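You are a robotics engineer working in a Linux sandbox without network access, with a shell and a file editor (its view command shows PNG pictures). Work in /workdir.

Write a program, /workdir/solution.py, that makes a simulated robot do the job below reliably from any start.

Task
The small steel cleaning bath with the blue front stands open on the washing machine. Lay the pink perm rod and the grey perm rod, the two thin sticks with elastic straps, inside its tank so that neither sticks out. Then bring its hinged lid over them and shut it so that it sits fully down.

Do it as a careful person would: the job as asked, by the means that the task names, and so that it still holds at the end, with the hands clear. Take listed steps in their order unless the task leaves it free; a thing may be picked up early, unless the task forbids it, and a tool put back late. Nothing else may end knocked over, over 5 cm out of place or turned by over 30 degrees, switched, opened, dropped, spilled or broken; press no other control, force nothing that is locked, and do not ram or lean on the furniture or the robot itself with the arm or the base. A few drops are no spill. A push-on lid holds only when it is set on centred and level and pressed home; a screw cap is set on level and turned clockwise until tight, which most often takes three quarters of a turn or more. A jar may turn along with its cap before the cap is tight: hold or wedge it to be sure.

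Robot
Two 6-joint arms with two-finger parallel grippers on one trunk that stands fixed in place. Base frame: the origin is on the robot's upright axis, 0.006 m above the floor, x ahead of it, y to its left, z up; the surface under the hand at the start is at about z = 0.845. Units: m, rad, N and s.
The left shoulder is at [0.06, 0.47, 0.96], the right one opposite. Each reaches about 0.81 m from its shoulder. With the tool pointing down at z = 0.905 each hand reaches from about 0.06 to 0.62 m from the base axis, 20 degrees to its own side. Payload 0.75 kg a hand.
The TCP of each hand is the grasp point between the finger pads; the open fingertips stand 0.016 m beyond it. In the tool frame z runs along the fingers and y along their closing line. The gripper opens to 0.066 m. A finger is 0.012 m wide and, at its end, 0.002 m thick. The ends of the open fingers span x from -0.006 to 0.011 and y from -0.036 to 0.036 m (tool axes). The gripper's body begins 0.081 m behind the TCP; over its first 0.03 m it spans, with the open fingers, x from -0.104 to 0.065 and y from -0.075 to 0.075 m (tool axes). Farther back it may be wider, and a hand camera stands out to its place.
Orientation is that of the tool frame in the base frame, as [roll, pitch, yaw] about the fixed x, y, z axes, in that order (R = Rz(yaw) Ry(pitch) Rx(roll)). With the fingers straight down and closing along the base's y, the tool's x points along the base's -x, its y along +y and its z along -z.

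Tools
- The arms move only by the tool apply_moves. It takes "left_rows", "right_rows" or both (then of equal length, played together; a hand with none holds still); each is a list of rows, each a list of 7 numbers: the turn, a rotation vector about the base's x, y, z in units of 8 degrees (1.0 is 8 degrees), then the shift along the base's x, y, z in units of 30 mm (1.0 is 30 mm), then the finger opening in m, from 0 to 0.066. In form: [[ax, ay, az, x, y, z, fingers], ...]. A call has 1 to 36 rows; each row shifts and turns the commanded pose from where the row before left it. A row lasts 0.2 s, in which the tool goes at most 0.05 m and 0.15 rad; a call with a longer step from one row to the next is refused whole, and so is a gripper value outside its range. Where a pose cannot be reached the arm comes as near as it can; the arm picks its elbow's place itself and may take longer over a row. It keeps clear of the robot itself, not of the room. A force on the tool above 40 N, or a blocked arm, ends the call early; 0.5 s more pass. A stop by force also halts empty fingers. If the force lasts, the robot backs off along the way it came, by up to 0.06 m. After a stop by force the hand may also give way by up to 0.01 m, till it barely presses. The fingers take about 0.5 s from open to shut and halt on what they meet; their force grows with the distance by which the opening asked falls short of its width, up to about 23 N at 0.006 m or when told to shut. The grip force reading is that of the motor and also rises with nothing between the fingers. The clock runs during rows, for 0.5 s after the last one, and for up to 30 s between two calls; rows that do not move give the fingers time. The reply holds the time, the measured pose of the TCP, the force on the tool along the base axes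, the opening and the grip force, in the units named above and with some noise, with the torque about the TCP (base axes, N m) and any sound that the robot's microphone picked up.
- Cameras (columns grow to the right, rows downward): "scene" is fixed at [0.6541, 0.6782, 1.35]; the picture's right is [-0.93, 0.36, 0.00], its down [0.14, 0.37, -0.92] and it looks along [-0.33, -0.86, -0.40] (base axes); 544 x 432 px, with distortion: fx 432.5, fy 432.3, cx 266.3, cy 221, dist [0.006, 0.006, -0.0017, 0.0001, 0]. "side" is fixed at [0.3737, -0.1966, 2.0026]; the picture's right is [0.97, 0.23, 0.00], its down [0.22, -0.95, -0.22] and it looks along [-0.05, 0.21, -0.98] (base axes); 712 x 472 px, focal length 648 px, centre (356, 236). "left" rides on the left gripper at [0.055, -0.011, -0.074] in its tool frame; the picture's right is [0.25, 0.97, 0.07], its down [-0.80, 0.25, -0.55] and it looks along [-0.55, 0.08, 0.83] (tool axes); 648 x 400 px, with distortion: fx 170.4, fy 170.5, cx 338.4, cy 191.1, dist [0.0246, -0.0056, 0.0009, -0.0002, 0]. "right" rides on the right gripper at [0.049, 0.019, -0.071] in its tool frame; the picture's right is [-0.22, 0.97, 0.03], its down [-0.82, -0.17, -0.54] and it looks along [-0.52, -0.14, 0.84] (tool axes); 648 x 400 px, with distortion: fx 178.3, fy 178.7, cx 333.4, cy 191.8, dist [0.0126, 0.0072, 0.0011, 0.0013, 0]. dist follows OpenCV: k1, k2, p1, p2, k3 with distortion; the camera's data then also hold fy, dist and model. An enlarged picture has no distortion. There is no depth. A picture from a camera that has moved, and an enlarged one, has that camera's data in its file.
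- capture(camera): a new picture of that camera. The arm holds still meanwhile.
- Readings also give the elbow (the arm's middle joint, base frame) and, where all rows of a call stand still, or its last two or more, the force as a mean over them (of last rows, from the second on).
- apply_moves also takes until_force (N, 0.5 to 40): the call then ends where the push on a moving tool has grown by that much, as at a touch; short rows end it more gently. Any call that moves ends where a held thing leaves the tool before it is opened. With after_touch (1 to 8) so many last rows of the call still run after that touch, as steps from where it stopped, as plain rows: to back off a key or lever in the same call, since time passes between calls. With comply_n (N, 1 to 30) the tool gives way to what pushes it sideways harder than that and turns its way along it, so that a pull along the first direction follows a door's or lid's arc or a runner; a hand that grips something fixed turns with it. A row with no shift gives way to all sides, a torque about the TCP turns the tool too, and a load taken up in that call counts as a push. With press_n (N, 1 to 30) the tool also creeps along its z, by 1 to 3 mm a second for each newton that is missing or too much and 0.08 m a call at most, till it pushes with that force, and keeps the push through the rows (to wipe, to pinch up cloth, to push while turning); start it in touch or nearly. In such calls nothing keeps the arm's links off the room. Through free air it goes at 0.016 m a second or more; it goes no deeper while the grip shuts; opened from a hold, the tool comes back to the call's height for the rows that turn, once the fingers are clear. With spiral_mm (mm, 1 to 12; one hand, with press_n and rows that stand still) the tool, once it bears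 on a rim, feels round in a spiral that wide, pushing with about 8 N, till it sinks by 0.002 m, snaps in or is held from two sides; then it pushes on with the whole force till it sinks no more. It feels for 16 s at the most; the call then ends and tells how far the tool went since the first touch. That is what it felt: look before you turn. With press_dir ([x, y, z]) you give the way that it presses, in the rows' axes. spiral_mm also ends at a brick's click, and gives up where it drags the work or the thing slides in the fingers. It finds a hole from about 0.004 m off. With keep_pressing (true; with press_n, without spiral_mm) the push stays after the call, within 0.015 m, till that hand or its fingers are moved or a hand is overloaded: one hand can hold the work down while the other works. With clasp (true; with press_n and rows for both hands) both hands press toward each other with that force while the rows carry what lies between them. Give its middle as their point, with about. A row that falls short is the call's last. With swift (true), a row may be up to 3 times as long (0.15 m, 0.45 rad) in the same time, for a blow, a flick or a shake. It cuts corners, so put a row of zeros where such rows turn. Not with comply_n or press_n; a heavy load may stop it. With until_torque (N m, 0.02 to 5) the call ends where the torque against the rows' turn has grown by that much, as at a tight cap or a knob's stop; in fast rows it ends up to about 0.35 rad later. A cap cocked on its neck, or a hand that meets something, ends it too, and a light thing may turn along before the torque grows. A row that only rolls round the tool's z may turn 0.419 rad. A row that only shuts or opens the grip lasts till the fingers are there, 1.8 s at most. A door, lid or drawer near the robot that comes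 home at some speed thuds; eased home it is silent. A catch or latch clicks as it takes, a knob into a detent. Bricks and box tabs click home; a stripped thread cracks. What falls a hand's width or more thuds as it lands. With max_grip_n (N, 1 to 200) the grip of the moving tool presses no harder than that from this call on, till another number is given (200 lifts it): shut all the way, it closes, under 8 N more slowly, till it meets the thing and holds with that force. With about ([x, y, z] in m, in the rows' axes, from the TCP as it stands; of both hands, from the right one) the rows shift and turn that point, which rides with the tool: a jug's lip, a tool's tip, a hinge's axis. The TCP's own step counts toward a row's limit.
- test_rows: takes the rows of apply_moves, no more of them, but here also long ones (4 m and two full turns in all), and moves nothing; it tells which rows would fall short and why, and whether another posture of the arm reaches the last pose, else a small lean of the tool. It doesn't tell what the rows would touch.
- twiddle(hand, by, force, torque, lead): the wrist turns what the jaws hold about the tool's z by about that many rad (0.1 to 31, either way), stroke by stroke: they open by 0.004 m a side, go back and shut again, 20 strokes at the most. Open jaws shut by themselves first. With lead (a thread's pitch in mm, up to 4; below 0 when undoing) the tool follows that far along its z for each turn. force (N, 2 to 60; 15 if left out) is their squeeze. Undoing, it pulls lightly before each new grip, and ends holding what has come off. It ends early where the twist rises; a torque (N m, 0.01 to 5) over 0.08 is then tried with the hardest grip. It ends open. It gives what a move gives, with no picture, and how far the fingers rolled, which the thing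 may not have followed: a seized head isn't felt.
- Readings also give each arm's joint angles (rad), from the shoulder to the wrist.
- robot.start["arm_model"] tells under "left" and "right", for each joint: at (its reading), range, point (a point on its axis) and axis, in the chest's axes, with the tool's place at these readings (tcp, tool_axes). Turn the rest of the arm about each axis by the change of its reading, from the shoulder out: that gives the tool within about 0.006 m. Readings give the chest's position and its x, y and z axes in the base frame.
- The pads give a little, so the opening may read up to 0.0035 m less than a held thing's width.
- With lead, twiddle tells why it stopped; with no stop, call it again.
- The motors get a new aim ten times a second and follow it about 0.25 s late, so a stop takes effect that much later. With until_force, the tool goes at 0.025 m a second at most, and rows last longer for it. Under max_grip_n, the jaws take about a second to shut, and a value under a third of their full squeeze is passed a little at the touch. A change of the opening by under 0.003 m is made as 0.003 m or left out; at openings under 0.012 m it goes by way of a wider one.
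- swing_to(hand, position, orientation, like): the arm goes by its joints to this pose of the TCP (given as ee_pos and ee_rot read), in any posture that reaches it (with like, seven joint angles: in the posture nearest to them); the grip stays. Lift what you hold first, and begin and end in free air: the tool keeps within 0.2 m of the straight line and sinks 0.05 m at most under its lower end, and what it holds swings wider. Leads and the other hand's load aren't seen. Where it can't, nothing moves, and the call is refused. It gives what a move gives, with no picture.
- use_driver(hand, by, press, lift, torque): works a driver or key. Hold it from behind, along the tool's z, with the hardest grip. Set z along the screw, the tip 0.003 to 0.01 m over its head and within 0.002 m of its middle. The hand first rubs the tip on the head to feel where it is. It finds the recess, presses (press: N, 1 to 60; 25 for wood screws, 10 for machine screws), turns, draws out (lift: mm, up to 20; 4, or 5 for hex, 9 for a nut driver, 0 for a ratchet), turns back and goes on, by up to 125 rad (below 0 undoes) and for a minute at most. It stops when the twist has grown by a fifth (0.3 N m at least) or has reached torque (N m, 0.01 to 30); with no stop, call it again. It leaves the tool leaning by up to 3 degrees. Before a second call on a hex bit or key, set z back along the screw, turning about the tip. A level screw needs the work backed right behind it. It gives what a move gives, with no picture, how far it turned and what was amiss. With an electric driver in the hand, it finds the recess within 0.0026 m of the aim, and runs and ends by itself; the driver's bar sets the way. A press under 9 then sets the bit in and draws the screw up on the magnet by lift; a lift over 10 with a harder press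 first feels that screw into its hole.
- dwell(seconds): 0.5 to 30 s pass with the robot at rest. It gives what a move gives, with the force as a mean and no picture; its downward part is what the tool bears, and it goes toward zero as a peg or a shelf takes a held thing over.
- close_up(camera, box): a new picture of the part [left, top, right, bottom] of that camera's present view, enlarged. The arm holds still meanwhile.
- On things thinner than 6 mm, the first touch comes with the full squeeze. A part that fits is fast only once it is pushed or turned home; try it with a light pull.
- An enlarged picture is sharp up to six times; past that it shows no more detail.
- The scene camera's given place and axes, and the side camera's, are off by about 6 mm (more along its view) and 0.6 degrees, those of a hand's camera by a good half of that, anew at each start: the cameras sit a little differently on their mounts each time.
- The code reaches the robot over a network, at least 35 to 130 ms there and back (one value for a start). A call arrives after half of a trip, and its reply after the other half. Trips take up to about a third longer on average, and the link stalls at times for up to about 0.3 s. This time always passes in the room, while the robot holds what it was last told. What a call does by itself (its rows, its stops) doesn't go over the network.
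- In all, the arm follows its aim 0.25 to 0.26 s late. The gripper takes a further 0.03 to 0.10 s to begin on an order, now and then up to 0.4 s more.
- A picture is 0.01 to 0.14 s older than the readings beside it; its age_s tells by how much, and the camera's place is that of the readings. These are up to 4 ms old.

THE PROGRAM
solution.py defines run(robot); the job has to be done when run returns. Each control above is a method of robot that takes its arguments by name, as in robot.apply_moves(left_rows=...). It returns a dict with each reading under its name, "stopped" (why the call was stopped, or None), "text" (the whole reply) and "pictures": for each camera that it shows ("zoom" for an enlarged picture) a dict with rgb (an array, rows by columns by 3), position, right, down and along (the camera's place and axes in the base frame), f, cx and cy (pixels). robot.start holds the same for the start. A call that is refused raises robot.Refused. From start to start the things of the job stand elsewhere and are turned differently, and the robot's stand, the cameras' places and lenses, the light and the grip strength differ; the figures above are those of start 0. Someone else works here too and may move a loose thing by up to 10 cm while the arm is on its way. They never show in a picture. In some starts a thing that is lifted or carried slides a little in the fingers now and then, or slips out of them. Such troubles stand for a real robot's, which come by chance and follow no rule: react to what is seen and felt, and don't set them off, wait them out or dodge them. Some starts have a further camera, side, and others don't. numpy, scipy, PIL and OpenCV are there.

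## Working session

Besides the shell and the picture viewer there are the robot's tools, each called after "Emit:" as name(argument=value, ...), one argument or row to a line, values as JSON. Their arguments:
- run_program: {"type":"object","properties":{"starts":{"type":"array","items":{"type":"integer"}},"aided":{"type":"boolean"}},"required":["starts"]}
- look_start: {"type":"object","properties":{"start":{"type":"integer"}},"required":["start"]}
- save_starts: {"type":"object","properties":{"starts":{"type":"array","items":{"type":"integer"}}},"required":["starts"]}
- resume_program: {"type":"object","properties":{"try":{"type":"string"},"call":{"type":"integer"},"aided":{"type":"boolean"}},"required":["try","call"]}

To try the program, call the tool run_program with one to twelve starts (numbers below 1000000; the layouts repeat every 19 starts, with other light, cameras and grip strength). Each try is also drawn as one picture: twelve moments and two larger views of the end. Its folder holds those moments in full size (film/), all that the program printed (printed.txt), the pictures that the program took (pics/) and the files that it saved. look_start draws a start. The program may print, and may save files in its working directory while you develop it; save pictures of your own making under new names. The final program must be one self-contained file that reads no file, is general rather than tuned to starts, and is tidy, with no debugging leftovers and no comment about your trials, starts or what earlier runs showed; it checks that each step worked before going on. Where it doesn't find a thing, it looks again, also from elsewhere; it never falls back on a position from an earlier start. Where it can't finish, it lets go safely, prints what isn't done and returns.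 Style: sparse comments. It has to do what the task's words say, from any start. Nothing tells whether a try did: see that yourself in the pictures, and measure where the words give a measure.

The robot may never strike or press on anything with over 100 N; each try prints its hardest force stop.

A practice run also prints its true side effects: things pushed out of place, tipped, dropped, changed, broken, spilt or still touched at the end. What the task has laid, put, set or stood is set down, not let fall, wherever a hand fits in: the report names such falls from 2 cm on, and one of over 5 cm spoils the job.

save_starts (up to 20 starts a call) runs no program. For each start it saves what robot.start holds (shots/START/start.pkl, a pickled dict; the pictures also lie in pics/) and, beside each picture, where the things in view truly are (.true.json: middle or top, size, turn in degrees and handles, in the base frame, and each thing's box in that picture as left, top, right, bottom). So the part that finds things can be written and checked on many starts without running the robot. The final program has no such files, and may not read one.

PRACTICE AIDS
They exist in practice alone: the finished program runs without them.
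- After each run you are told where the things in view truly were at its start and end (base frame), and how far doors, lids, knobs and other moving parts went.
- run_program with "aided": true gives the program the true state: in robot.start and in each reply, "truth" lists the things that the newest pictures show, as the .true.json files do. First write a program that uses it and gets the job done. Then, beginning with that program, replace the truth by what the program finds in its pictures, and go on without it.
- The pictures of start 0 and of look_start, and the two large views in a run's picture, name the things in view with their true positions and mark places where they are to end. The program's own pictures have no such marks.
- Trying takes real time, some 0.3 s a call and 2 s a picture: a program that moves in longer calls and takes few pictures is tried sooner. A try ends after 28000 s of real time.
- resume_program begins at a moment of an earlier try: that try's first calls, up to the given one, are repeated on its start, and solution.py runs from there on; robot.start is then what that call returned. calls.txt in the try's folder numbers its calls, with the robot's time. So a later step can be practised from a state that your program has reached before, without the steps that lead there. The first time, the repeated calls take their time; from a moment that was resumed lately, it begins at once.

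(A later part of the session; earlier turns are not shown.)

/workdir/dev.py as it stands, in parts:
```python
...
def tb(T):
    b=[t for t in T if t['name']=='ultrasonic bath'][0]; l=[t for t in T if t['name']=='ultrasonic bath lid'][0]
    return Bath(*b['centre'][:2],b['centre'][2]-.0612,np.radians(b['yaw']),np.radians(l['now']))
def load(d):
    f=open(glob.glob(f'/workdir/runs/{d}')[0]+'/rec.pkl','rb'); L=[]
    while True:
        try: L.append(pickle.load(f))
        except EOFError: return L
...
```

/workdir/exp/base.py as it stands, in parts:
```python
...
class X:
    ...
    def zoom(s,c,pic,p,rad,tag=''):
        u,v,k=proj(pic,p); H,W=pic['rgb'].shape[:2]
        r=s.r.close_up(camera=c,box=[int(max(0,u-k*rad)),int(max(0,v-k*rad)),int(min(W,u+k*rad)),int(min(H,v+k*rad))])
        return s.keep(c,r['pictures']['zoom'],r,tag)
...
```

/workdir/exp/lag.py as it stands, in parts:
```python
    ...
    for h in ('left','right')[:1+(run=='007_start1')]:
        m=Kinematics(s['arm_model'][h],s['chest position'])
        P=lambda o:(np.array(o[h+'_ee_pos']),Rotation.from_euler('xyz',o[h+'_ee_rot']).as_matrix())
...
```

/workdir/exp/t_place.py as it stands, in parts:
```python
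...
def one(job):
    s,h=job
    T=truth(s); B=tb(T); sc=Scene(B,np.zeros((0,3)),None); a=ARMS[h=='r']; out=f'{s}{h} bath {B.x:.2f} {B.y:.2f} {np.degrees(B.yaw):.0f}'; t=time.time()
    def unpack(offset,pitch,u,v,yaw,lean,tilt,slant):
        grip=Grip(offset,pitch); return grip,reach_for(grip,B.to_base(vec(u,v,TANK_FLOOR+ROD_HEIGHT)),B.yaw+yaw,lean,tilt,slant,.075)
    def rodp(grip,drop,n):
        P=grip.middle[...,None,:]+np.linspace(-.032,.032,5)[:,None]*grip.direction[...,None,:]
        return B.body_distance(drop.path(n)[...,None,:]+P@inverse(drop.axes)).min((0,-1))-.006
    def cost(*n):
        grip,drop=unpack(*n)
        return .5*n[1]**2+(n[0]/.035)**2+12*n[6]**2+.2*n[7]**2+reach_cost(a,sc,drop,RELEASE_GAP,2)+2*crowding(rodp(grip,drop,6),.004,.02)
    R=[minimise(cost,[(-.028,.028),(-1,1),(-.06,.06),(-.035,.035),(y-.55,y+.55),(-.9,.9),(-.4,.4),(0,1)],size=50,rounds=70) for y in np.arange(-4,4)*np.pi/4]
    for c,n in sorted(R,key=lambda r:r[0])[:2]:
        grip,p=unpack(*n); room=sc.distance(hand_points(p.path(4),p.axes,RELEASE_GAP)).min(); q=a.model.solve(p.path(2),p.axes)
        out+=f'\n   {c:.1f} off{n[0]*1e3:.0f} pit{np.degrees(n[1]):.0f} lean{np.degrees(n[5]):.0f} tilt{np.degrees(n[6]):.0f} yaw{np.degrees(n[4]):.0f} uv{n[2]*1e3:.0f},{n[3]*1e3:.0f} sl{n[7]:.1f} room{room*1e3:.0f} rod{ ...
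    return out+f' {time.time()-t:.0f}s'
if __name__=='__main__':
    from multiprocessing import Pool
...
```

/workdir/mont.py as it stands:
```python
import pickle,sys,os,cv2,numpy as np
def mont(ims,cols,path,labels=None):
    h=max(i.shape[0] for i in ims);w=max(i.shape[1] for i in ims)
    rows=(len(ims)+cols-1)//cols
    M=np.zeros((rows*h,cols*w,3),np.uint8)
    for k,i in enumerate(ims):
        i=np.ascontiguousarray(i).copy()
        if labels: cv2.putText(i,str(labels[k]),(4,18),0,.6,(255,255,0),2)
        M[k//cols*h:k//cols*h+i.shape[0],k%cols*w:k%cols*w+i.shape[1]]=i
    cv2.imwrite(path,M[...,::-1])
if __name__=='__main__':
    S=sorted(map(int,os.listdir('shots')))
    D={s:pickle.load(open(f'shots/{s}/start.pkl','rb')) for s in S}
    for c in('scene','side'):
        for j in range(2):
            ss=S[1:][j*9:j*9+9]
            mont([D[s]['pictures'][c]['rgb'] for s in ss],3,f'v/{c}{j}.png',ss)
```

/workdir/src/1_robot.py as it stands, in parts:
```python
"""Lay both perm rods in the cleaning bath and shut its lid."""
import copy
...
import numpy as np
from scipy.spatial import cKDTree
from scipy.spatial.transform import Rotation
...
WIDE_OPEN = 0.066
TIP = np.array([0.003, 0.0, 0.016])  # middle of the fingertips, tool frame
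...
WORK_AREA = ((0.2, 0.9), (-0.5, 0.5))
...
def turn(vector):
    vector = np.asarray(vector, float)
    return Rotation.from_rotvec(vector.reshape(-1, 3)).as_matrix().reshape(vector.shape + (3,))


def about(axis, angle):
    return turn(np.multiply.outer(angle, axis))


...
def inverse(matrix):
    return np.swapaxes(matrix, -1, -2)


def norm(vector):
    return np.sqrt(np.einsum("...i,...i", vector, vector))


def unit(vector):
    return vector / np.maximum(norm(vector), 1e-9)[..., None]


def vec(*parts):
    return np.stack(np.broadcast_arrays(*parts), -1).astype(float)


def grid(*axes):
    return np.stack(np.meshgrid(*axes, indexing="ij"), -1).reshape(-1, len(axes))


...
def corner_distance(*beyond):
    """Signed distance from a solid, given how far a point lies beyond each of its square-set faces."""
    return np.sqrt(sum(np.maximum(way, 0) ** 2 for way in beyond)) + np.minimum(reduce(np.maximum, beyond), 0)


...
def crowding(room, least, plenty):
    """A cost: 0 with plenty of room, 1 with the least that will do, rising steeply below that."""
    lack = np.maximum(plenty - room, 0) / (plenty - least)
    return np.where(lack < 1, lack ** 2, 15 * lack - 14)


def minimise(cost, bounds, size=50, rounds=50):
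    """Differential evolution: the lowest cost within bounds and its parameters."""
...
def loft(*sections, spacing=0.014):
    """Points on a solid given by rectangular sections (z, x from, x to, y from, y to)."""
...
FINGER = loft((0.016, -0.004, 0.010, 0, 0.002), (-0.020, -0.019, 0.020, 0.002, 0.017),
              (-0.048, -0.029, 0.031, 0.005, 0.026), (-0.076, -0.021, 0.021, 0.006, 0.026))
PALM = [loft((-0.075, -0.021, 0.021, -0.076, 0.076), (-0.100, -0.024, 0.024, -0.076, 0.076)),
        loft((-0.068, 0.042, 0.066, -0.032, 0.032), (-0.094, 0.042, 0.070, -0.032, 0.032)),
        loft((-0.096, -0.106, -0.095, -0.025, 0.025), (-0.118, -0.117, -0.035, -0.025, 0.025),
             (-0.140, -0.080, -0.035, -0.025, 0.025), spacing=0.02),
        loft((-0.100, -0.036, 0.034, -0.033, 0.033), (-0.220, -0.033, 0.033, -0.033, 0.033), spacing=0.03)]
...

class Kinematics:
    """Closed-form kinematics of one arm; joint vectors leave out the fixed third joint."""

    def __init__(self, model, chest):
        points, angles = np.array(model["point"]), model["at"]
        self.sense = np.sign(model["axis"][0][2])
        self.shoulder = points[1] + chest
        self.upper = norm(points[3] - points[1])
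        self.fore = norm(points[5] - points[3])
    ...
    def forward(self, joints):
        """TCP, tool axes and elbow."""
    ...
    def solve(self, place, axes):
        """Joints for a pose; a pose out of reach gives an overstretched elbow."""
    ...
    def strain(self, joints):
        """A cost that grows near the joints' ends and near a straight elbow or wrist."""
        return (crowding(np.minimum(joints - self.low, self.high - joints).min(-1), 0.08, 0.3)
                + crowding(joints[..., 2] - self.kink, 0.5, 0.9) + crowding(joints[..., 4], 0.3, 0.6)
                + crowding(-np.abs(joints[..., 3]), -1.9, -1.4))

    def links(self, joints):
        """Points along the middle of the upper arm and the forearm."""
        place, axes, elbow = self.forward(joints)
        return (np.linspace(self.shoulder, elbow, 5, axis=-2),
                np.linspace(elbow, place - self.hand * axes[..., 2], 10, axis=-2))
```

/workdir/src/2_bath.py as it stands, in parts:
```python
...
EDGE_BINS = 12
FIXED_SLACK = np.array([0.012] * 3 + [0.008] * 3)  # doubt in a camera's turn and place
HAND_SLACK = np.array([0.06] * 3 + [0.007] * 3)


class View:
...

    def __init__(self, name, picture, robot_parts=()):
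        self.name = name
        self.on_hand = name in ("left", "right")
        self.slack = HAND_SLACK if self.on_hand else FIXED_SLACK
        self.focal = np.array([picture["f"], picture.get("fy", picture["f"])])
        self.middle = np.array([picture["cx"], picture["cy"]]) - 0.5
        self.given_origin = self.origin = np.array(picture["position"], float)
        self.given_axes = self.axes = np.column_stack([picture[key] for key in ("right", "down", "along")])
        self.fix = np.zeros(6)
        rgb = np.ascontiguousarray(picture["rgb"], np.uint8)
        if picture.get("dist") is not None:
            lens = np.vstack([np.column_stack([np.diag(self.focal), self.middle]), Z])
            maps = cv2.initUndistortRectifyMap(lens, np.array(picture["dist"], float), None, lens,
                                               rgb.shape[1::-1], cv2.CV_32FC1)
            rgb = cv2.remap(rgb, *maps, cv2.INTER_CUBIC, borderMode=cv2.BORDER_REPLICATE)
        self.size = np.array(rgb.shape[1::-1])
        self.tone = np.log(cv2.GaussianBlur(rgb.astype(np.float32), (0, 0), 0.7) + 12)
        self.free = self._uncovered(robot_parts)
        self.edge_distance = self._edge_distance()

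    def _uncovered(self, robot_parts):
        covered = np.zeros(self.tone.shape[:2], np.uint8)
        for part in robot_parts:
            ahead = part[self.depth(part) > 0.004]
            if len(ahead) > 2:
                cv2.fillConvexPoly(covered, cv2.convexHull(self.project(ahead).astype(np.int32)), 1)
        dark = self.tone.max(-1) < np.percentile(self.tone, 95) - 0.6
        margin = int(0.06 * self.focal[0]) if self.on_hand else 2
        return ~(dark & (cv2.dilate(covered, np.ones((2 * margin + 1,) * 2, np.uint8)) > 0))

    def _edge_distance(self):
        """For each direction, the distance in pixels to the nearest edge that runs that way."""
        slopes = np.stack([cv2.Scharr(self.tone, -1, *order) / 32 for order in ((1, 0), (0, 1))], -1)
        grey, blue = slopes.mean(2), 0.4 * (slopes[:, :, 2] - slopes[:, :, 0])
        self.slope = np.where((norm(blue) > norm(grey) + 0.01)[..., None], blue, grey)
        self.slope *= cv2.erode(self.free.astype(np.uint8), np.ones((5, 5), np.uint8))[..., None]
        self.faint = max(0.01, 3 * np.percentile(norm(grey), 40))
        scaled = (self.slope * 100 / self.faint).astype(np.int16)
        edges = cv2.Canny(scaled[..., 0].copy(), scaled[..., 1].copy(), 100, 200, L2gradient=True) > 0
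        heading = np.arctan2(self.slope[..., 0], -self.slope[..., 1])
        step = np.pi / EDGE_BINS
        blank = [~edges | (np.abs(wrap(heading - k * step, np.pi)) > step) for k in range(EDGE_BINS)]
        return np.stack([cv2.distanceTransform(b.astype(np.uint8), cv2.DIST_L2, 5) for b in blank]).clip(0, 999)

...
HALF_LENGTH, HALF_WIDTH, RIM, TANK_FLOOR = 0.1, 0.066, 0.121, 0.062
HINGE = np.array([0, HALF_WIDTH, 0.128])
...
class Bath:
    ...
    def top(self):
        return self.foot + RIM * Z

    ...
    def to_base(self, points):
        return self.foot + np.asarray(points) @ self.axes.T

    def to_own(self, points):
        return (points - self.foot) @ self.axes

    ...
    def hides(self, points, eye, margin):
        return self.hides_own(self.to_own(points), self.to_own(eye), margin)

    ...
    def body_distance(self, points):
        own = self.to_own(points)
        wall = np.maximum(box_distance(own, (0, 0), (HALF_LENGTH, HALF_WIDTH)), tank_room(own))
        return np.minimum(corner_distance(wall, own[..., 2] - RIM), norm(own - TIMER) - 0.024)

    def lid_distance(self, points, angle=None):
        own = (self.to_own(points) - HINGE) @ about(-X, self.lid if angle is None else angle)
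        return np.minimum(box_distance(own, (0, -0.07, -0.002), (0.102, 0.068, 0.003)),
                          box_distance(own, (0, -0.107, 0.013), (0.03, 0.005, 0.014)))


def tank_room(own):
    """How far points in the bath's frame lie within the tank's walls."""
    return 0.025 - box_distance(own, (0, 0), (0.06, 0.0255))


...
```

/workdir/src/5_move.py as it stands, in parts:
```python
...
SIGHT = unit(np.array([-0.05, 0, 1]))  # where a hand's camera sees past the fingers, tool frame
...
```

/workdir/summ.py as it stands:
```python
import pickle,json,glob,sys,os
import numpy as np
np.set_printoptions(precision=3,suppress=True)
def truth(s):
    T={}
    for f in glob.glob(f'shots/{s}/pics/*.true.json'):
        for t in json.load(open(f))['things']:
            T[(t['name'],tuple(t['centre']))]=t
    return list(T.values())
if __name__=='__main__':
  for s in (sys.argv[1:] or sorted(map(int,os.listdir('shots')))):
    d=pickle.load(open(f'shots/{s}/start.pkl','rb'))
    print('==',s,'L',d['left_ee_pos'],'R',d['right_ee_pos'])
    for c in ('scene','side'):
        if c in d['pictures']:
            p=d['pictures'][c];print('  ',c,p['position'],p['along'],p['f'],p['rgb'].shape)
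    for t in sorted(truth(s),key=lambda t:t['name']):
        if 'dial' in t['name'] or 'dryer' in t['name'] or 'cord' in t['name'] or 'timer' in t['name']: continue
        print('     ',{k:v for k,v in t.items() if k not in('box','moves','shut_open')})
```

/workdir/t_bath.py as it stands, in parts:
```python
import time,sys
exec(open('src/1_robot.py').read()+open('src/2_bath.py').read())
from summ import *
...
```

```bash
cd /workdir && python - <<'EOF'
p='src/1_robot.py'; s=open(p).read()
a=s.index('PALM = ['); b=s.index('class Kinematics')
s=s[:a]+'''PALM = [loft((-0.075, -0.021, 0.021, -0.076, 0.076), (-0.100, -0.024, 0.024, -0.076, 0.076), spacing=0.02),
        loft((-0.096, -0.106, -0.095, -0.025, 0.025), (-0.118, -0.117, -0.035, -0.025, 0.025),
             (-0.140, -0.080, -0.035, -0.025, 0.025), spacing=0.026),
        loft((-0.100, -0.036, 0.034, -0.033, 0.033), (-0.220, -0.033, 0.033, -0.033, 0.033), spacing=0.036)]
CAMERA_BODY = loft((0.005, -0.012, 0.012, -0.013, 0.013), (-0.022, -0.012, 0.014, -0.013, 0.013))
FINGER_POINTS = 2 * len(FINGER)


'''+s[b:]
s=s.replace('''def grid(*axes):''','''def scaled(factors, vectors):
    return np.asarray(factors)[..., None] * vectors


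def posed(place, axes, points):
    """Points of the tool frame in the base frame."""
    return place[..., None, :] + points @ inverse(axes)


def grid(*axes):''')
s=s.replace("return turn(np.multiply.outer(angle, axis))","return turn(scaled(angle, axis))")
open(p,'w').write(s)
p='src/2_bath.py'; s=open(p).read()
s=s.replace('''FIXED_SLACK = np.array([0.012] * 3 + [0.008] * 3)  # doubt in a camera's turn and place
HAND_SLACK = np.array([0.06] * 3 + [0.007] * 3)
''','')
s=s.replace('''    def __init__(self, name, picture, robot_parts=()):
        self.name = name
        self.on_hand = name in ("left", "right")
        self.slack = HAND_SLACK if self.on_hand else FIXED_SLACK
''','''    def __init__(self, camera, picture, robot_parts):
        self.camera, self.slack = camera, camera.slack
''')
s=s.replace('''        self.given_origin = self.origin = np.array(picture["position"], float)
        self.given_axes = self.axes = np.column_stack([picture[key] for key in ("right", "down", "along")])
''','''        self.given_origin, self.given_axes = self.origin, self.axes = camera.true_pose(picture)
''')
s=s.replace("if self.on_hand else 2","if self.camera.arm else 2")
s=s.replace("scaled = (self.slope * 100 / self.faint).astype(np.int16)","steep = (self.slope * 100 / self.faint).astype(np.int16)").replace("cv2.Canny(scaled[..., 0].copy(), scaled[..., 1].copy()","cv2.Canny(steep[..., 0].copy(), steep[..., 1].copy()")
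open(p,'w').write(s)
EOF
cat > src/3_rods.py <<'EOF'
# ---------------------------------------------------------------- rods and other things on the work top

ROD_HALF, ROD_END, ROD_WAIST, ROD_HEIGHT = 0.0382, 0.0062, 0.0037, 0.0075


@dataclass(frozen=True)
class Rod:
    colour: str
    middle: np.ndarray
    yaw: float
    match: float = 0.0

    @property
    def points(self):
        return rod_points(self.middle, heading(self.yaw))


def heading(yaw):
    return vec(np.cos(yaw), np.sin(yaw), 0)


def rod_points(middle, direction):
    """Centres of balls as thick as the rod's ends that fill it."""
    return middle[..., None, :] + scaled(np.linspace(-1, 1, 7) * (ROD_HALF - ROD_END), direction[..., None, :])


EOF
cat > src/4_plan.py <<'EOF'
# ---------------------------------------------------------------- planning

TOP_HOVER, TANK_HOVER, GRASP_GAP, RELEASE_GAP = 0.05, 0.085, 0.036, 0.016
GRIP_OFFSETS, GRIP_PITCHES = np.linspace(-0.027, 0.027, 7), np.radians(np.arange(-54, 55, 6))
EASY, TOO_HARD = 4.5, 25.0


@dataclass
class Scene:
    """What stands on the work top. Cord and plug are a cloud of points, as are places unfit to lay a rod on."""
    bath: Bath
    mugs: list
    unfit: cKDTree
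    cord: cKDTree
    laid: cKDTree

    def surroundings_distance(self, points):
        mugs = [corner_distance(norm((points - foot)[..., :2]) - 0.047, points[..., 2] - foot[2] - 0.1)
                for foot in self.mugs]
        return reduce(np.minimum, mugs, WORK_AREA[0][1] - 0.06 - points[..., 0])

    def distance(self, points):
        return reduce(np.minimum, [self.bath.body_distance(points), self.bath.lid_distance(points),
                                   self.surroundings_distance(points)])


def cloud(*points):
    return cKDTree(np.vstack([np.zeros((1, 3)), *points]))


def cloud_distance(tree, points, limit):
    return np.minimum(tree.query(points, distance_upper_bound=limit)[0], limit)


@dataclass(frozen=True)
class Grip:
    """How a rod sits in the fingers: how far from its middle they hold it, and how they are tipped along it."""
    offset: float
    pitch: float

    @property
    def direction(self):
        return vec(-np.cos(self.pitch), 0, -np.sin(self.pitch))

    @property
    def middle(self):
        depth = (ROD_HEIGHT - 0.006 * np.abs(np.sin(self.pitch))) / np.cos(self.pitch)
        return TIP - scaled(depth, Z) - scaled(self.offset, self.direction)

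    @property
    def points(self):
        return rod_points(self.middle, self.direction)

    @property
    def cost(self):
        return 0.6 * self.pitch ** 2 + (self.offset / 0.032) ** 2


@dataclass(frozen=True)
class Reach:
    """A true pose of the tool and the straight way from there to its hover."""
    place: np.ndarray
    axes: np.ndarray
    lift: np.ndarray

    @property
    def hover(self):
        return self.place + self.lift, self.axes

    def path(self, count):
        return self.place + np.multiply.outer(np.linspace(0, 1, count), self.lift), self.axes


@dataclass(frozen=True)
class Transfer:
    cost: float
    arm: "Arm"
    grip: Grip
    drop: Reach
    into_tank: bool


def reach_for(grip, middle, yaw, lean, tilt=0.0, slant=0.5, height=TOP_HOVER):
    """The reach for a lying rod. lean turns the tool round the rod, tilt raises one end of the rod,
    slant bends the way up toward the tool's own direction."""
    axes = about(Z, yaw) @ about(Y, tilt) @ about(X, lean) @ about(Y, np.pi + grip.pitch)
    place = middle + scaled(ROD_HALF * np.abs(np.sin(tilt)), Z) - np.einsum("...ij,...j", axes, grip.middle)
    way = scaled(1 - slant, Z) - scaled(slant, axes[..., 2])
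    return Reach(place, axes, height * way / np.maximum(way[..., 2:], 0.3))


def posture_cost(arm, scene, joints):
    return 1.5 * arm.model.strain(joints) + crowding(scene.distance(arm.model.links(joints)[1]).min(-1), 0.05, 0.075)


def reach_cost(arm, scene, reach, gap):
    path = reach.path(2)
    points = posed(*path, arm.shape(gap))
    palm_height = points[0, :, FINGER_POINTS:, 2].min(-1) - scene.bath.z
    return (3 * crowding(scene.distance(points).min((0, -1)), 0.004, 0.022) + crowding(palm_height, 0.015, 0.035)
            + posture_cost(arm, scene, arm.joints_for(*path)).max(0))


def cord_cost(arm, scene, reach):
    """The price of brushing the cord or the plug, and a far higher one of catching them in the grip."""
    brushed = 1 - cloud_distance(scene.cord, posed(*reach.path(2), arm.shape(GRASP_GAP)), 0.01) / 0.01
    local = (scene.cord.data[::1 + scene.cord.n // 400] - reach.place[:, None]) @ reach.axes
    between = corner_distance(np.abs(local[..., 0] - TIP[0]) - 0.007 - 0.35 * (TIP[2] - local[..., 2]),
                              np.abs(local[..., 1]) - GRASP_GAP / 2, np.abs(local[..., 2] + 0.03) - 0.046)
    return 1.5 * brushed.max((0, -1)) + 0.05 * brushed.sum((0, -1)) + 5 * np.clip(1 - between.min(-1) / 0.012, 0, 1.5) ** 2


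def grasp_cost(arm, scene, grip, middle, yaw, lean):
    reach = reach_for(grip, middle, yaw, lean)
    return grip.cost + 7 * lean ** 2 + reach_cost(arm, scene, reach, GRASP_GAP) + cord_cost(arm, scene, reach)


def plan_grasp(arm, scene, rod, grip):
    """Cost and reach of the best way to take the rod in that grip."""
    options = grid([rod.yaw, rod.yaw + np.pi], np.radians([-30, -22, -14, -7, 0, 7, 14, 22, 30]))
    costs = grasp_cost(arm, scene, grip, rod.middle, *options.T)
    return costs.min(), reach_for(grip, rod.middle, *options[costs.argmin()])


def grip_prices(arm, scene, rod):
    """A function that tells what it costs to take the rod in a grip, and the least of these costs."""
    table = np.array([[plan_grasp(arm, scene, rod, Grip(offset, pitch))[0] for pitch in GRIP_PITCHES]
                      for offset in GRIP_OFFSETS])
    between = RegularGridInterpolator((GRIP_OFFSETS, GRIP_PITCHES), table)
    return lambda grip: between(vec(grip.offset, grip.pitch)), table.min()


def plan_into_tank(arm, scene, price):
    bath = scene.bath

    def unpack(offset, pitch, along, across, yaw, lean, tilt, slant):
        grip, spot = Grip(offset, pitch), bath.to_base(vec(along, across, TANK_FLOOR + ROD_HEIGHT))
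        return grip, reach_for(grip, spot, bath.yaw + yaw, lean, tilt, slant, TANK_HOVER), 12 * tilt ** 2 + 0.2 * slant ** 2

    def cost(*numbers):
        grip, drop, extra = unpack(*numbers)
        rod = posed(*drop.path(6), grip.points)
        toward_lid = bath.to_own(drop.place - 0.085 * drop.axes[..., 2])[:, 1]
        return (price(grip) + extra + reach_cost(arm, scene, drop, RELEASE_GAP) + crowding(-toward_lid, -0.04, -0.03)
                + 2 * crowding(bath.body_distance(rod).min((0, -1)) - ROD_END, 0.004, 0.02)
                + 1.5 * (1 - cloud_distance(scene.laid, rod[0], 0.026).min(-1) / 0.026))

    total, numbers = cheapest(
        minimise(cost, [GRIP_OFFSETS[[0, -1]], GRIP_PITCHES[[0, -1]], (-0.06, 0.06), (-0.035, 0.035),
                        (yaw - 0.55, yaw + 0.55), (-0.9, 0.9), (-0.36, 0.36), (0, 1)], rounds=60)
        for yaw in np.arange(-4, 4) * np.pi / 4)
    return Transfer(total, arm, *unpack(*numbers)[:2], True)


def plan_hand_over(arm, scene, price, onward):
    """Lay the rod on a free spot of the top where the other arm can take it for its onward transfer."""
    def unpack(offset, pitch, x, y, yaw, lean):
        grip, spot = Grip(offset, pitch), vec(x, y, scene.bath.z + ROD_HEIGHT)
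        return grip, reach_for(grip, spot, yaw, lean), spot

    def cost(flip, other_lean, *numbers):
        grip, drop, spot = unpack(*numbers)
        yaw, lean = numbers[4:]
        free = cloud_distance(scene.unfit, rod_points(spot, heading(yaw)), 0.06).min(-1)
        return (price(grip) + lean ** 2 + reach_cost(arm, scene, drop, GRASP_GAP) + 2 * crowding(free, 0.025, 0.06)
                + grasp_cost(onward.arm, scene, onward.grip, spot, yaw + flip, other_lean) - onward.grip.cost)

    total, numbers = cheapest(
        minimise(cost, [(flip, flip), (-0.52, 0.52), GRIP_OFFSETS[[0, -1]], GRIP_PITCHES[[0, -1]],
                        (0.25, 0.65), (-0.2, 0.2), (yaw - 0.9, yaw + 0.9), (-0.7, 0.7)])
        for flip in (0, np.pi) for yaw in np.arange(4) * np.pi / 2)
    return Transfer(total + onward.cost + 1, arm, *unpack(*numbers[2:])[:2], False)


def plan_transfer(arms, scene, rod, may_hand_over):
    """The best next move for the rod: into the tank, or to where the other arm can take it there."""
    plans = []
    for arm, other in itertools.permutations(arms):
        if norm((rod.middle - arm.model.shoulder)[:2]) > 0.74:
            continue
        price, least = grip_prices(arm, scene, rod)
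        if least < TOO_HARD:
            plans.append(plan_into_tank(arm, scene, price))
            if plans[-1].cost > (least + EASY if may_hand_over else TOO_HARD):
                onward = plan_into_tank(other, scene, lambda grip: 2 * grip.cost)
                if least + onward.cost + 1 < plans[-1].cost:
                    plans.append(plan_hand_over(arm, scene, price, onward))
    return plans


def cheapest(results):
    return min(results, key=lambda result: result[0])


def plan_slide(arm, scene, grasp, grip):
    """The level shift that draws the grasped rod clear of the cord before it is lifted."""
    shifts = grid(*[np.linspace(-0.08, 0.08, 17)] * 2, [0])
    places = grasp.place + np.concatenate([np.linspace(0 * shifts, shifts, 5)[1:],
                                           np.linspace(shifts, shifts + 2.5 * grasp.lift, 12)[1:]])
    hand = posed(places[1::2], grasp.axes, arm.shape(0.01)[::2])
    snag = 1 - cloud_distance(scene.cord, posed(places, grasp.axes, grip.points), 0.026).min((0, -1)) / 0.026
    brush = 1 - cloud_distance(scene.cord, hand, 0.012).min(-1) / 0.012
    costs = (12 * norm(shifts) + 10 * snag ** 2 + 3 * brush.mean(0) + crowding(scene.distance(hand).min((0, -1)), 0.0, 0.012)
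             + 0.3 * posture_cost(arm, scene, arm.joints_for(places[3:9], grasp.axes)).max(0))
    return shifts[costs.argmin()] * (snag[len(shifts) // 2] > 0)


def plan_route(arm, scene, goal, load):
    """Postures from the present one to the goal, and the hand's room at each."""
    start = arm.joints_for(*arm.pose)
    steps = np.linspace(0, 1, 25)[:, None]
    shape = np.vstack([arm.shape(arm.gap)[::3], load])

    def trace(*bulges):
        early, late = np.split(vec(*bulges)[..., None, :], 2, -1)
        joints = start + steps * (goal - start) + 8 * steps * (1 - steps) * (early * (1 - steps) ** 2 + late * steps ** 2)
        place, axes, _ = arm.model.forward(joints)
        place, axes = arm.camera.corrected(place, axes)
        return joints, place, posed(place, axes, shape)

    def cost(*bulges):
        joints, place, points = trace(*bulges)
        room, height = scene.distance(points).min(-1), points[..., 2].min(-1) - scene.bath.z
        to_ends = [norm(place - place[:, [end]]) for end in (0, -1)]
        wanted_room = np.minimum(room[:, :1] + 0.4 * to_ends[0], room[:, -1:] + 0.4 * to_ends[1]).clip(max=0.045)
        aside = [norm((place - place[:, [end]])[..., :2]) for end in (0, -1)]
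        wanted_height = np.minimum(height[:, :1] + 1.5 * aside[0], height[:, -1:] + 1.5 * aside[1]).clip(max=0.14)
        return (3 * norm(np.diff(points[:, :, ::25], axis=1)).sum(1).mean(-1) + 0.2 * norm(vec(*bulges)) ** 2
                + crowding(room - wanted_room, -0.012, 0).max(1) + crowding(height - wanted_height, -0.03, 0).max(1)
                + 2 * posture_cost(arm, scene, joints[:, 1::2]).mean(1) * 0.2)

    bulges = np.zeros(12)
    if np.abs(goal - start).max() > 0.12:
        _, bulges = minimise(cost, np.outer([0.3, 0.5, 0.5, 0.4, 0.5, 0.6] * 2, (-1, 1)), size=30, rounds=50)
    joints, _, points = trace(*bulges)
    return joints, scene.distance(points).min(-1)


def plan_look(arm, scene, target, eyes=(), distances=(0.3, 0.5)):
    """A true pose clear of all things from which the hand's camera sees the target, from another side than eyes."""
    def pose(forward, sideways, roll, distance):
        axes = turn(vec(forward, sideways, 0)) @ about(Z, roll) @ about(Y, np.pi)
        return target - np.einsum("...ij,...j", axes, arm.lens + scaled(distance, SIGHT)), axes

    def cost(*numbers):
        place, axes = pose(*numbers)
        joints, points = arm.joints_for(place, axes), posed(place, axes, arm.shape(WIDE_OPEN)[::3])
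        sight = axes @ SIGHT
        blocked = scene.bath.hides(target + grid(*[(-0.025, 0.025)] * 2, [0.005]), (place + axes @ arm.lens)[:, None], 0)
        return (posture_cost(arm, scene, joints) + crowding(scene.distance(points).min(-1), 0.05, 0.08)
                + crowding(points[..., 2].min(-1) - scene.bath.z, 0.15, 0.18) + 3 * blocked.mean(-1)
                + 2 * (1 + sight[:, 2]) + 0.1 * joints[:, 5] ** 2 + 2 * (numbers[3] - distances[0])
                + sum(2 * np.clip(1 - norm(sight - unit(target - eye)) / 0.7, 0, 1) for eye in eyes))

    return pose(*minimise(cost, [(-1.1, 1.1), (-1.1, 1.1), (-np.pi, np.pi), distances], size=30, rounds=30)[1])


def plan_stroke(arm, scene, gap, end):
    """Cost and true poses for a fingertip that pushes the lid's outside round its hinge to the angle end.
    The first two poses lead in and the last two lead away."""
    bath = scene.bath
    angles = np.pad(np.linspace(bath.lid, end, 7), 2, "edge")[:, None]
    share = (bath.lid - angles) / max(bath.lid - end, 0.5)
    standoff = np.pad(np.zeros(7), 2, constant_values=0.03)[:, None]
    drawn_back = np.pad(np.zeros(9), 1, constant_values=0.05 if gap else 0.02)[:, None]
    shape = arm.shape(gap)

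    def poses(finger, across, radius, forward, sideways, roll, more_forward, more_sideways):
        swing = vec(forward + share * more_forward, sideways + share * more_sideways, 0)
        axes = turn(swing) @ about(Z, roll) @ about(Y, np.pi)
        touch = bath.to_base(HINGE + np.einsum("...ij,...j", about(-X, angles), vec(across, -radius, standoff + 0.002)))
        fingertip = TIP + scaled(np.sign(finger) * gap / 2, Y)
        return touch - np.einsum("...ij,...j", axes, fingertip + scaled(drawn_back, Z)), axes, fingertip

    def cost(*numbers):
        place, axes, fingertip = poses(*numbers)
        points, joints = posed(place, axes, shape), arm.joints_for(place, axes)
        wanted = np.clip(0.35 * norm(shape - fingertip[:, None]) - 0.008, None, 0.03)
        forearm = arm.model.links(joints)[1]
        forearm_room = np.minimum(bath.lid_distance(forearm, angles), bath.body_distance(forearm))
        others = np.minimum(bath.body_distance(points[..., FINGER_POINTS:, :]).min(-1),
                            scene.surroundings_distance(points).min(-1))
        return ((1.5 * arm.model.strain(joints) + crowding(forearm_room.min(-1), 0.05, 0.075)
                 + 2 * crowding((bath.lid_distance(points, angles) - wanted).min(-1), -0.012, 0)
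                 + crowding(others, 0.015, 0.035)).max(0)
                + crowding(np.minimum(0.101 - np.abs(numbers[1]), 0.137 - numbers[2]), 0.016, 0.034)
                + 15 * (0.12 - numbers[2]) + 0.5 * (numbers[6] ** 2 + numbers[7] ** 2) + (end == 0) * (1 + axes[-1, :, 2, 2]))

    total, numbers = cheapest(
        minimise(cost, [(-1, 1), side, (0.07, 0.12), (-1.4, 1.4), (-1.4, 1.4), (-np.pi, np.pi), (-0.7, 0.7), (-0.7, 0.7)],
                 size=30) for side in ((-0.084, -0.03), (0.03, 0.084)))
    place, axes, _ = poses(*numbers[:, None])
    return total, list(zip(place[:, 0], axes[:, 0])), numbers


EOF
cat > t_plan.py <<'EOF'
from dev import *
d=pickle.load(open(f'shots/0/start.pkl','rb'))
class A:
    def __init__(s,h): s.name=h; s.model=Kinematics(d['arm_model'][h],d['chest position']); s.lens=np.array([.052,.01,-.072]); s.camera=s; s.gap=.01
    def joints_for(s,p,R): return s.model.solve(p,R)
    def corrected(s,p,R): return p,R
    def shape(s,gap):
        f=FINGER+Y*gap/2; return np.vstack([f,f*[1,-1,1],CAMERA_BODY+s.lens,*PALM])
ARMS=[A('left'),A('right')]
def scene(s):
    T=truth(s); B=tb(T); G=grid(np.arange(.15,.8,.01),np.arange(-.4,.4,.01),[B.z+ROD_HEIGHT])
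    w=[t for t in T if t['name']=='washer program dial']
    off=((G-w[0]['pivot'])@w[0]['axis']<0) if w else G[:,0]<.3
    return T,B,Scene(B,[],cloud(G[off|(B.body_distance(G+.1*Z)<.0)|(tank_room(B.to_own(G))>0)]),cloud(),cloud())
def one(s):
    T,B,sc=scene(s); out=f'{s} bath {B.x:.2f} {B.y:.2f} {np.degrees(B.yaw):.0f}'; t=time.time()
    for r in sorted([t for t in T if t['name']=='perm rod'],key=lambda t:t['centre'][1]):
        rod=Rod('p',np.array(r['centre']),np.radians(r['yaw'])); out+='\n  '
        for P in plan_transfer(ARMS,sc,rod,True):
            room=sc.distance(posed(*P.drop.path(4),P.arm.shape(RELEASE_GAP))).min()
            out+=f' | {P.arm.name[0]} {P.cost:.1f} o{P.grip.offset*1e3:.0f} p{np.degrees(P.grip.pitch):.0f} room{room*1e3:.0f}'+('' if P.into_tank else f' relay {P.drop.place[:2].round(2)}')
    return out+f' {time.time()-t:.0f}s'
def lid(s):
    T,B,sc=scene(s); out=f'{s} bath {B.x:.2f} {B.y:.2f} {np.degrees(B.yaw):.0f}'; t=time.time()
    out+=' 1st: '+' '.join(f'{a.name[0]}{int(g>0)} {plan_stroke(a,sc,g,.9)[0]:.1f}' for a in ARMS for g in(0,.066))
    sc.bath=replace(B,lid=.9)
    out+=' 2nd: '+' '.join(f'{a.name[0]} {plan_stroke(a,sc,0,0)[0]:.1f}' for a in ARMS)
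    return out+f' {time.time()-t:.0f}s'
if __name__=='__main__':
    from multiprocessing import Pool
    print(len(ARMS[0].shape(0)))
    for o in Pool(2).imap(globals()[sys.argv[1]],sys.argv[2:] or [s for s in range(19) if s!=17]): print(o)
EOF
sed -i 's/^from scipy.spatial import cKDTree/from scipy.interpolate import RegularGridInterpolator\nfrom scipy.spatial import cKDTree/' src/1_robot.py
export OMP_NUM_THREADS=1 OPENBLAS_NUM_THREADS=1; time python t_plan.py one; time python t_plan.py lid
```

```text
340
0 bath 0.37 0.01 73
   | r 1.9 o-3 p18 room11
   | l 3.1 o9 p24 room11 7s
1 bath 0.39 0.02 -83
   | r 1.5 o-13 p11 room15
   | l 1.1 o-15 p16 room16 8s
2 bath 0.43 0.13 76
   | l 7.5 o-21 p-18 room17 | r 5.4 o7 p29 room-3 | r 5.2 o0 p13 room22 relay [ 0.37 -0.03]
   | l 3.4 o13 p18 room15 21s
3 bath 0.52 0.04 14
   | r 3.9 o-2 p21 room5
   | l 4.9 o1 p27 room5 12s
4 bath 0.54 0.03 -120
   | r 4.3 o-9 p30 room4
   | l 3.3 o18 p18 room11 7s
5 bath 0.35 0.01 -91
   | r 1.1 o-17 p18 room17
   | l 1.6 o-18 p18 room18 7s
6 bath 0.39 0.02 -133
   | r 1.9 o5 p13 room11
   | l 1.1 o4 p9 room13 7s
7 bath 0.49 0.04 -99
   | l 18.2 o-18 p-30 room12 | r 3.5 o-0 p21 room5
   | l 1.8 o-9 p-13 room11 | r 5.5 o-21 p-36 room9 14s
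8 bath 0.52 0.04 -119
   | r 4.2 o-10 p26 room5
   | l 2.4 o-9 p-15 room12 7s
9 bath 0.55 0.05 -67
   | r 18.3 o8 p-25 room-0 | r 3.5 o0 p3 room59 relay [ 0.35 -0.03]
   | l 2.6 o-4 p21 room2 17s
10 bath 0.46 0.00 3
   | r 2.3 o-9 p30 room13
   | l 4.0 o-0 p30 room5 7s
11 bath 0.51 -0.07 -139
   | r 2.0 o4 p16 room12
   | l 7.5 o-27 p30 room6 | l 3.0 o-0 p1 room39 relay [0.35 0.03] 17s
12 bath 0.39 0.09 -96
   | l 3.8 o-9 p-36 room11 | r 2.9 o-22 p25 room9
   | l 1.3 o-9 p18 room14 10s
13 bath 0.46 0.02 8
   | r 2.1 o-9 p-23 room11
   | l 4.2 o9 p25 room5 7s
14 bath 0.41 -0.04 26
   | r 1.0 o-14 p14 room17
   | l 15.6 o-18 p32 room1 | l 4.3 o-0 p10 room26 relay [0.34 0.09] 16s
15 bath 0.43 0.11 97
   | l 5.0 o-10 p-24 room12 | r 4.7 o1 p30 room2 | r 3.2 o0 p12 room22 relay [ 0.35 -0.06]
   | l 1.1 o-12 p11 room16 20s
16 bath 0.46 0.13 -149
   | r 6.7 o-17 p27 room3 | r 2.9 o0 p28 room51 relay [ 0.33 -0.02]
   | l 1.1 o-17 p18 room16 16s
18 bath 0.37 0.09 14
   | l 6.6 o-27 p-36 room9 | r 2.2 o-9 p-24 room11
   | l 3.5 o15 p17 room15 11s
340
0 bath 0.37 0.01 73 1st: l0 0.2 l1 0.2 r0 0.2 r1 0.2 2nd: l 0.3 r 0.3 9s
1 bath 0.39 0.02 -83 1st: l0 0.3 l1 0.2 r0 0.5 r1 0.3 2nd: l 0.3 r 0.4 9s
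2 bath 0.43 0.13 76 1st: l0 0.2 l1 0.2 r0 0.2 r1 0.2 2nd: l 0.3 r 0.5 9s
3 bath 0.52 0.04 14 1st: l0 0.2 l1 0.2 r0 0.5 r1 0.4 2nd: l 0.4 r 0.6 9s
4 bath 0.54 0.03 -120 1st: l0 1.9 l1 2.1 r0 0.5 r1 0.2 2nd: l 0.6 r 0.5 9s
5 bath 0.35 0.01 -91 1st: l0 0.4 l1 0.2 r0 0.4 r1 0.2 2nd: l 0.3 r 0.3 9s
6 bath 0.39 0.02 -133 1st: l0 1.0 l1 1.0 r0 0.2 r1 0.2 2nd: l 0.5 r 0.3 9s
7 bath 0.49 0.04 -99 1st: l0 0.6 l1 0.4 r0 0.5 r1 0.3 2nd: l 0.5 r 0.6 9s
8 bath 0.52 0.04 -119 1st: l0 1.5 l1 1.7 r0 0.4 r1 0.3 2nd: l 0.5 r 0.5 10s
9 bath 0.55 0.05 -67 1st: l0 0.5 l1 0.3 r0 11.9 r1 7.5 2nd: l 0.5 r 1.4 9s
10 bath 0.46 0.00 3 1st: l0 0.2 l1 0.2 r0 0.6 r1 0.4 2nd: l 0.4 r 0.5 9s
11 bath 0.51 -0.07 -139 1st: l0 42.0 l1 42.0 r0 0.2 r1 0.2 2nd: l 1.7 r 0.3 9s
12 bath 0.39 0.09 -96 1st: l0 0.5 l1 0.2 r0 0.5 r1 0.2 2nd: l 0.3 r 0.5 10s
13 bath 0.46 0.02 8 1st: l0 0.2 l1 0.2 r0 0.5 r1 0.4 2nd: l 0.4 r 0.6 10s
14 bath 0.41 -0.04 26 1st: l0 0.2 l1 0.2 r0 0.3 r1 0.2 2nd: l 0.5 r 0.3 10s
15 bath 0.43 0.11 97 1st: l0 0.2 l1 0.2 r0 0.2 r1 0.2 2nd: l 0.2 r 0.5 11s
16 bath 0.46 0.13 -149 1st: l0 0.9 l1 0.5 r0 0.2 r1 0.2 2nd: l 0.4 r 0.6 11s
18 bath 0.37 0.09 14 1st: l0 0.2 l1 0.2 r0 0.7 r1 0.4 2nd: l 0.3 r 0.5 10s
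real	1m48.447s
user	2m46.737s
sys	0m43.942s

real	1m26.169s
user	2m5.649s
sys	0m43.727s
```

```bash
cd /workdir && ls runs/002_start8 runs/002_start8/pics runs/003_start10/pics | head -60; cat > exp/crops.py <<'EOF'
import sys; sys.path.insert(0,'/workdir')
from summ import *; from mont import mont; import cv2
ims=[];lab=[]
for s in (0,3,8,11,16,18,21,34):
    d=pickle.load(open(f'shots/{s}/start.pkl','rb'))
    for c in ('scene','side','left','right'):
        f=glob.glob(f'shots/{s}/pics/*{c}.true.json')[0]
        for t in json.load(open(f))['things']:
            if t['name']=='perm rod':
                b=t['box'];cx,cy=(b[0]+b[2])/2,(b[1]+b[3])/2
                ims.append(cv2.resize(cv2.getRectSubPix(d['pictures'][c]['rgb'],(72,72),(cx,cy)),None,fx=2.5,fy=2.5,interpolation=cv2.INTER_CUBIC));lab.append(f'{s}{c}')
mont(ims[:48],8,'v/a.png',lab)
EOF
python exp/crops.py
```

```text
runs/002_start8:
calls.txt
film
film.png
pics
printed.txt
solution.py

runs/002_start8/pics:
000_left.json
000_left.png
000_right.json
000_right.png
000_scene.json
000_scene.png
000_side.json
000_side.png
001_zoom.json
001_zoom.png
002_zoom.json
002_zoom.png
003_zoom.json
003_zoom.png
004_zoom.json
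004_zoom.png
005_zoom.json
005_zoom.png
006_zoom.json
006_zoom.png
009_left.json
009_left.png

runs/003_start10/pics:
000_left.json
000_left.png
000_right.json
000_right.png
000_scene.json
000_scene.png
000_side.json
000_side.png
001_zoom.json
001_zoom.png
002_zoom.json
002_zoom.png
026_zoom.json
026_zoom.png
027_right.json
027_right.png
030_zoom.json
030_zoom.png
031_right.json
031_right.png
034_zoom.json
034_zoom.png
035_right.json
035_right.png
037_zoom.json
037_zoom.png
038_right.jsonTraceback (most recent call last):
  File "/workdir/exp/crops.py", line 10, in <module>
    b=t['box'];cx,cy=(b[0]+b[2])/2,(b[1]+b[3])/2
      ~^^^^^^^
KeyError: 'box'
```

View /workdir/v/a.png

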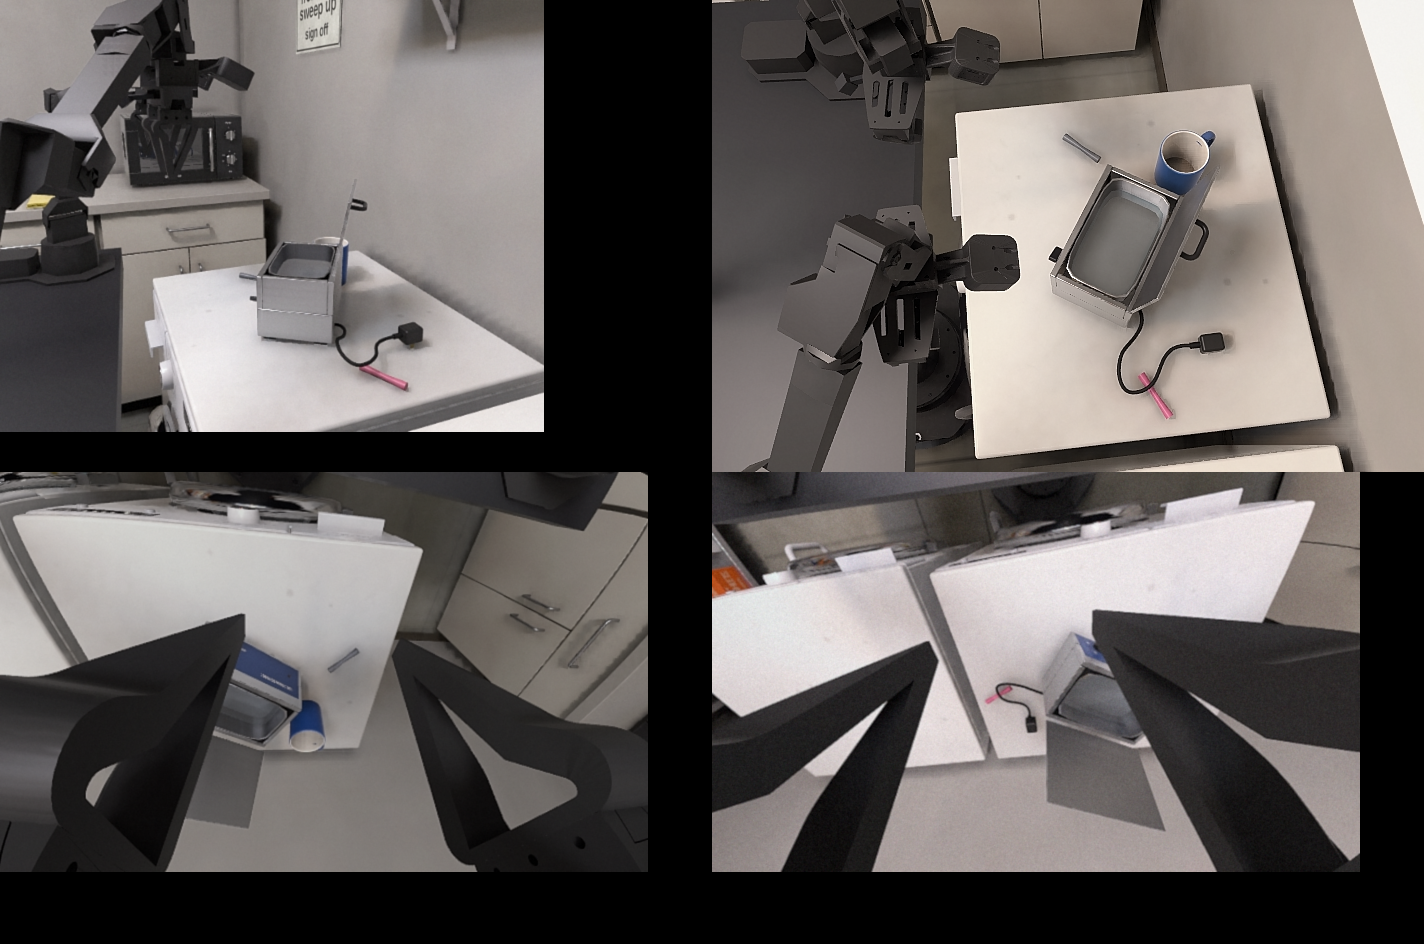

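```bash
cd /workdir && sed -i "s/if t\['name'\]=='perm rod':/if t['name']=='perm rod' and 'box' in t:/" exp/crops.py && python exp/crops.py && python -c "
import cv2,glob; from mont import mont
F=sorted(glob.glob('runs/002_start8/pics/*zoom.png'))+sorted(glob.glob('runs/003_start10/pics/02*.png'))+['runs/003_start10/pics/030_zoom.png']
mont([cv2.resize(cv2.imread(f)[...,::-1],(480,320)) for f in F],3,'v/b.png')"
```

```text
(no output)
```

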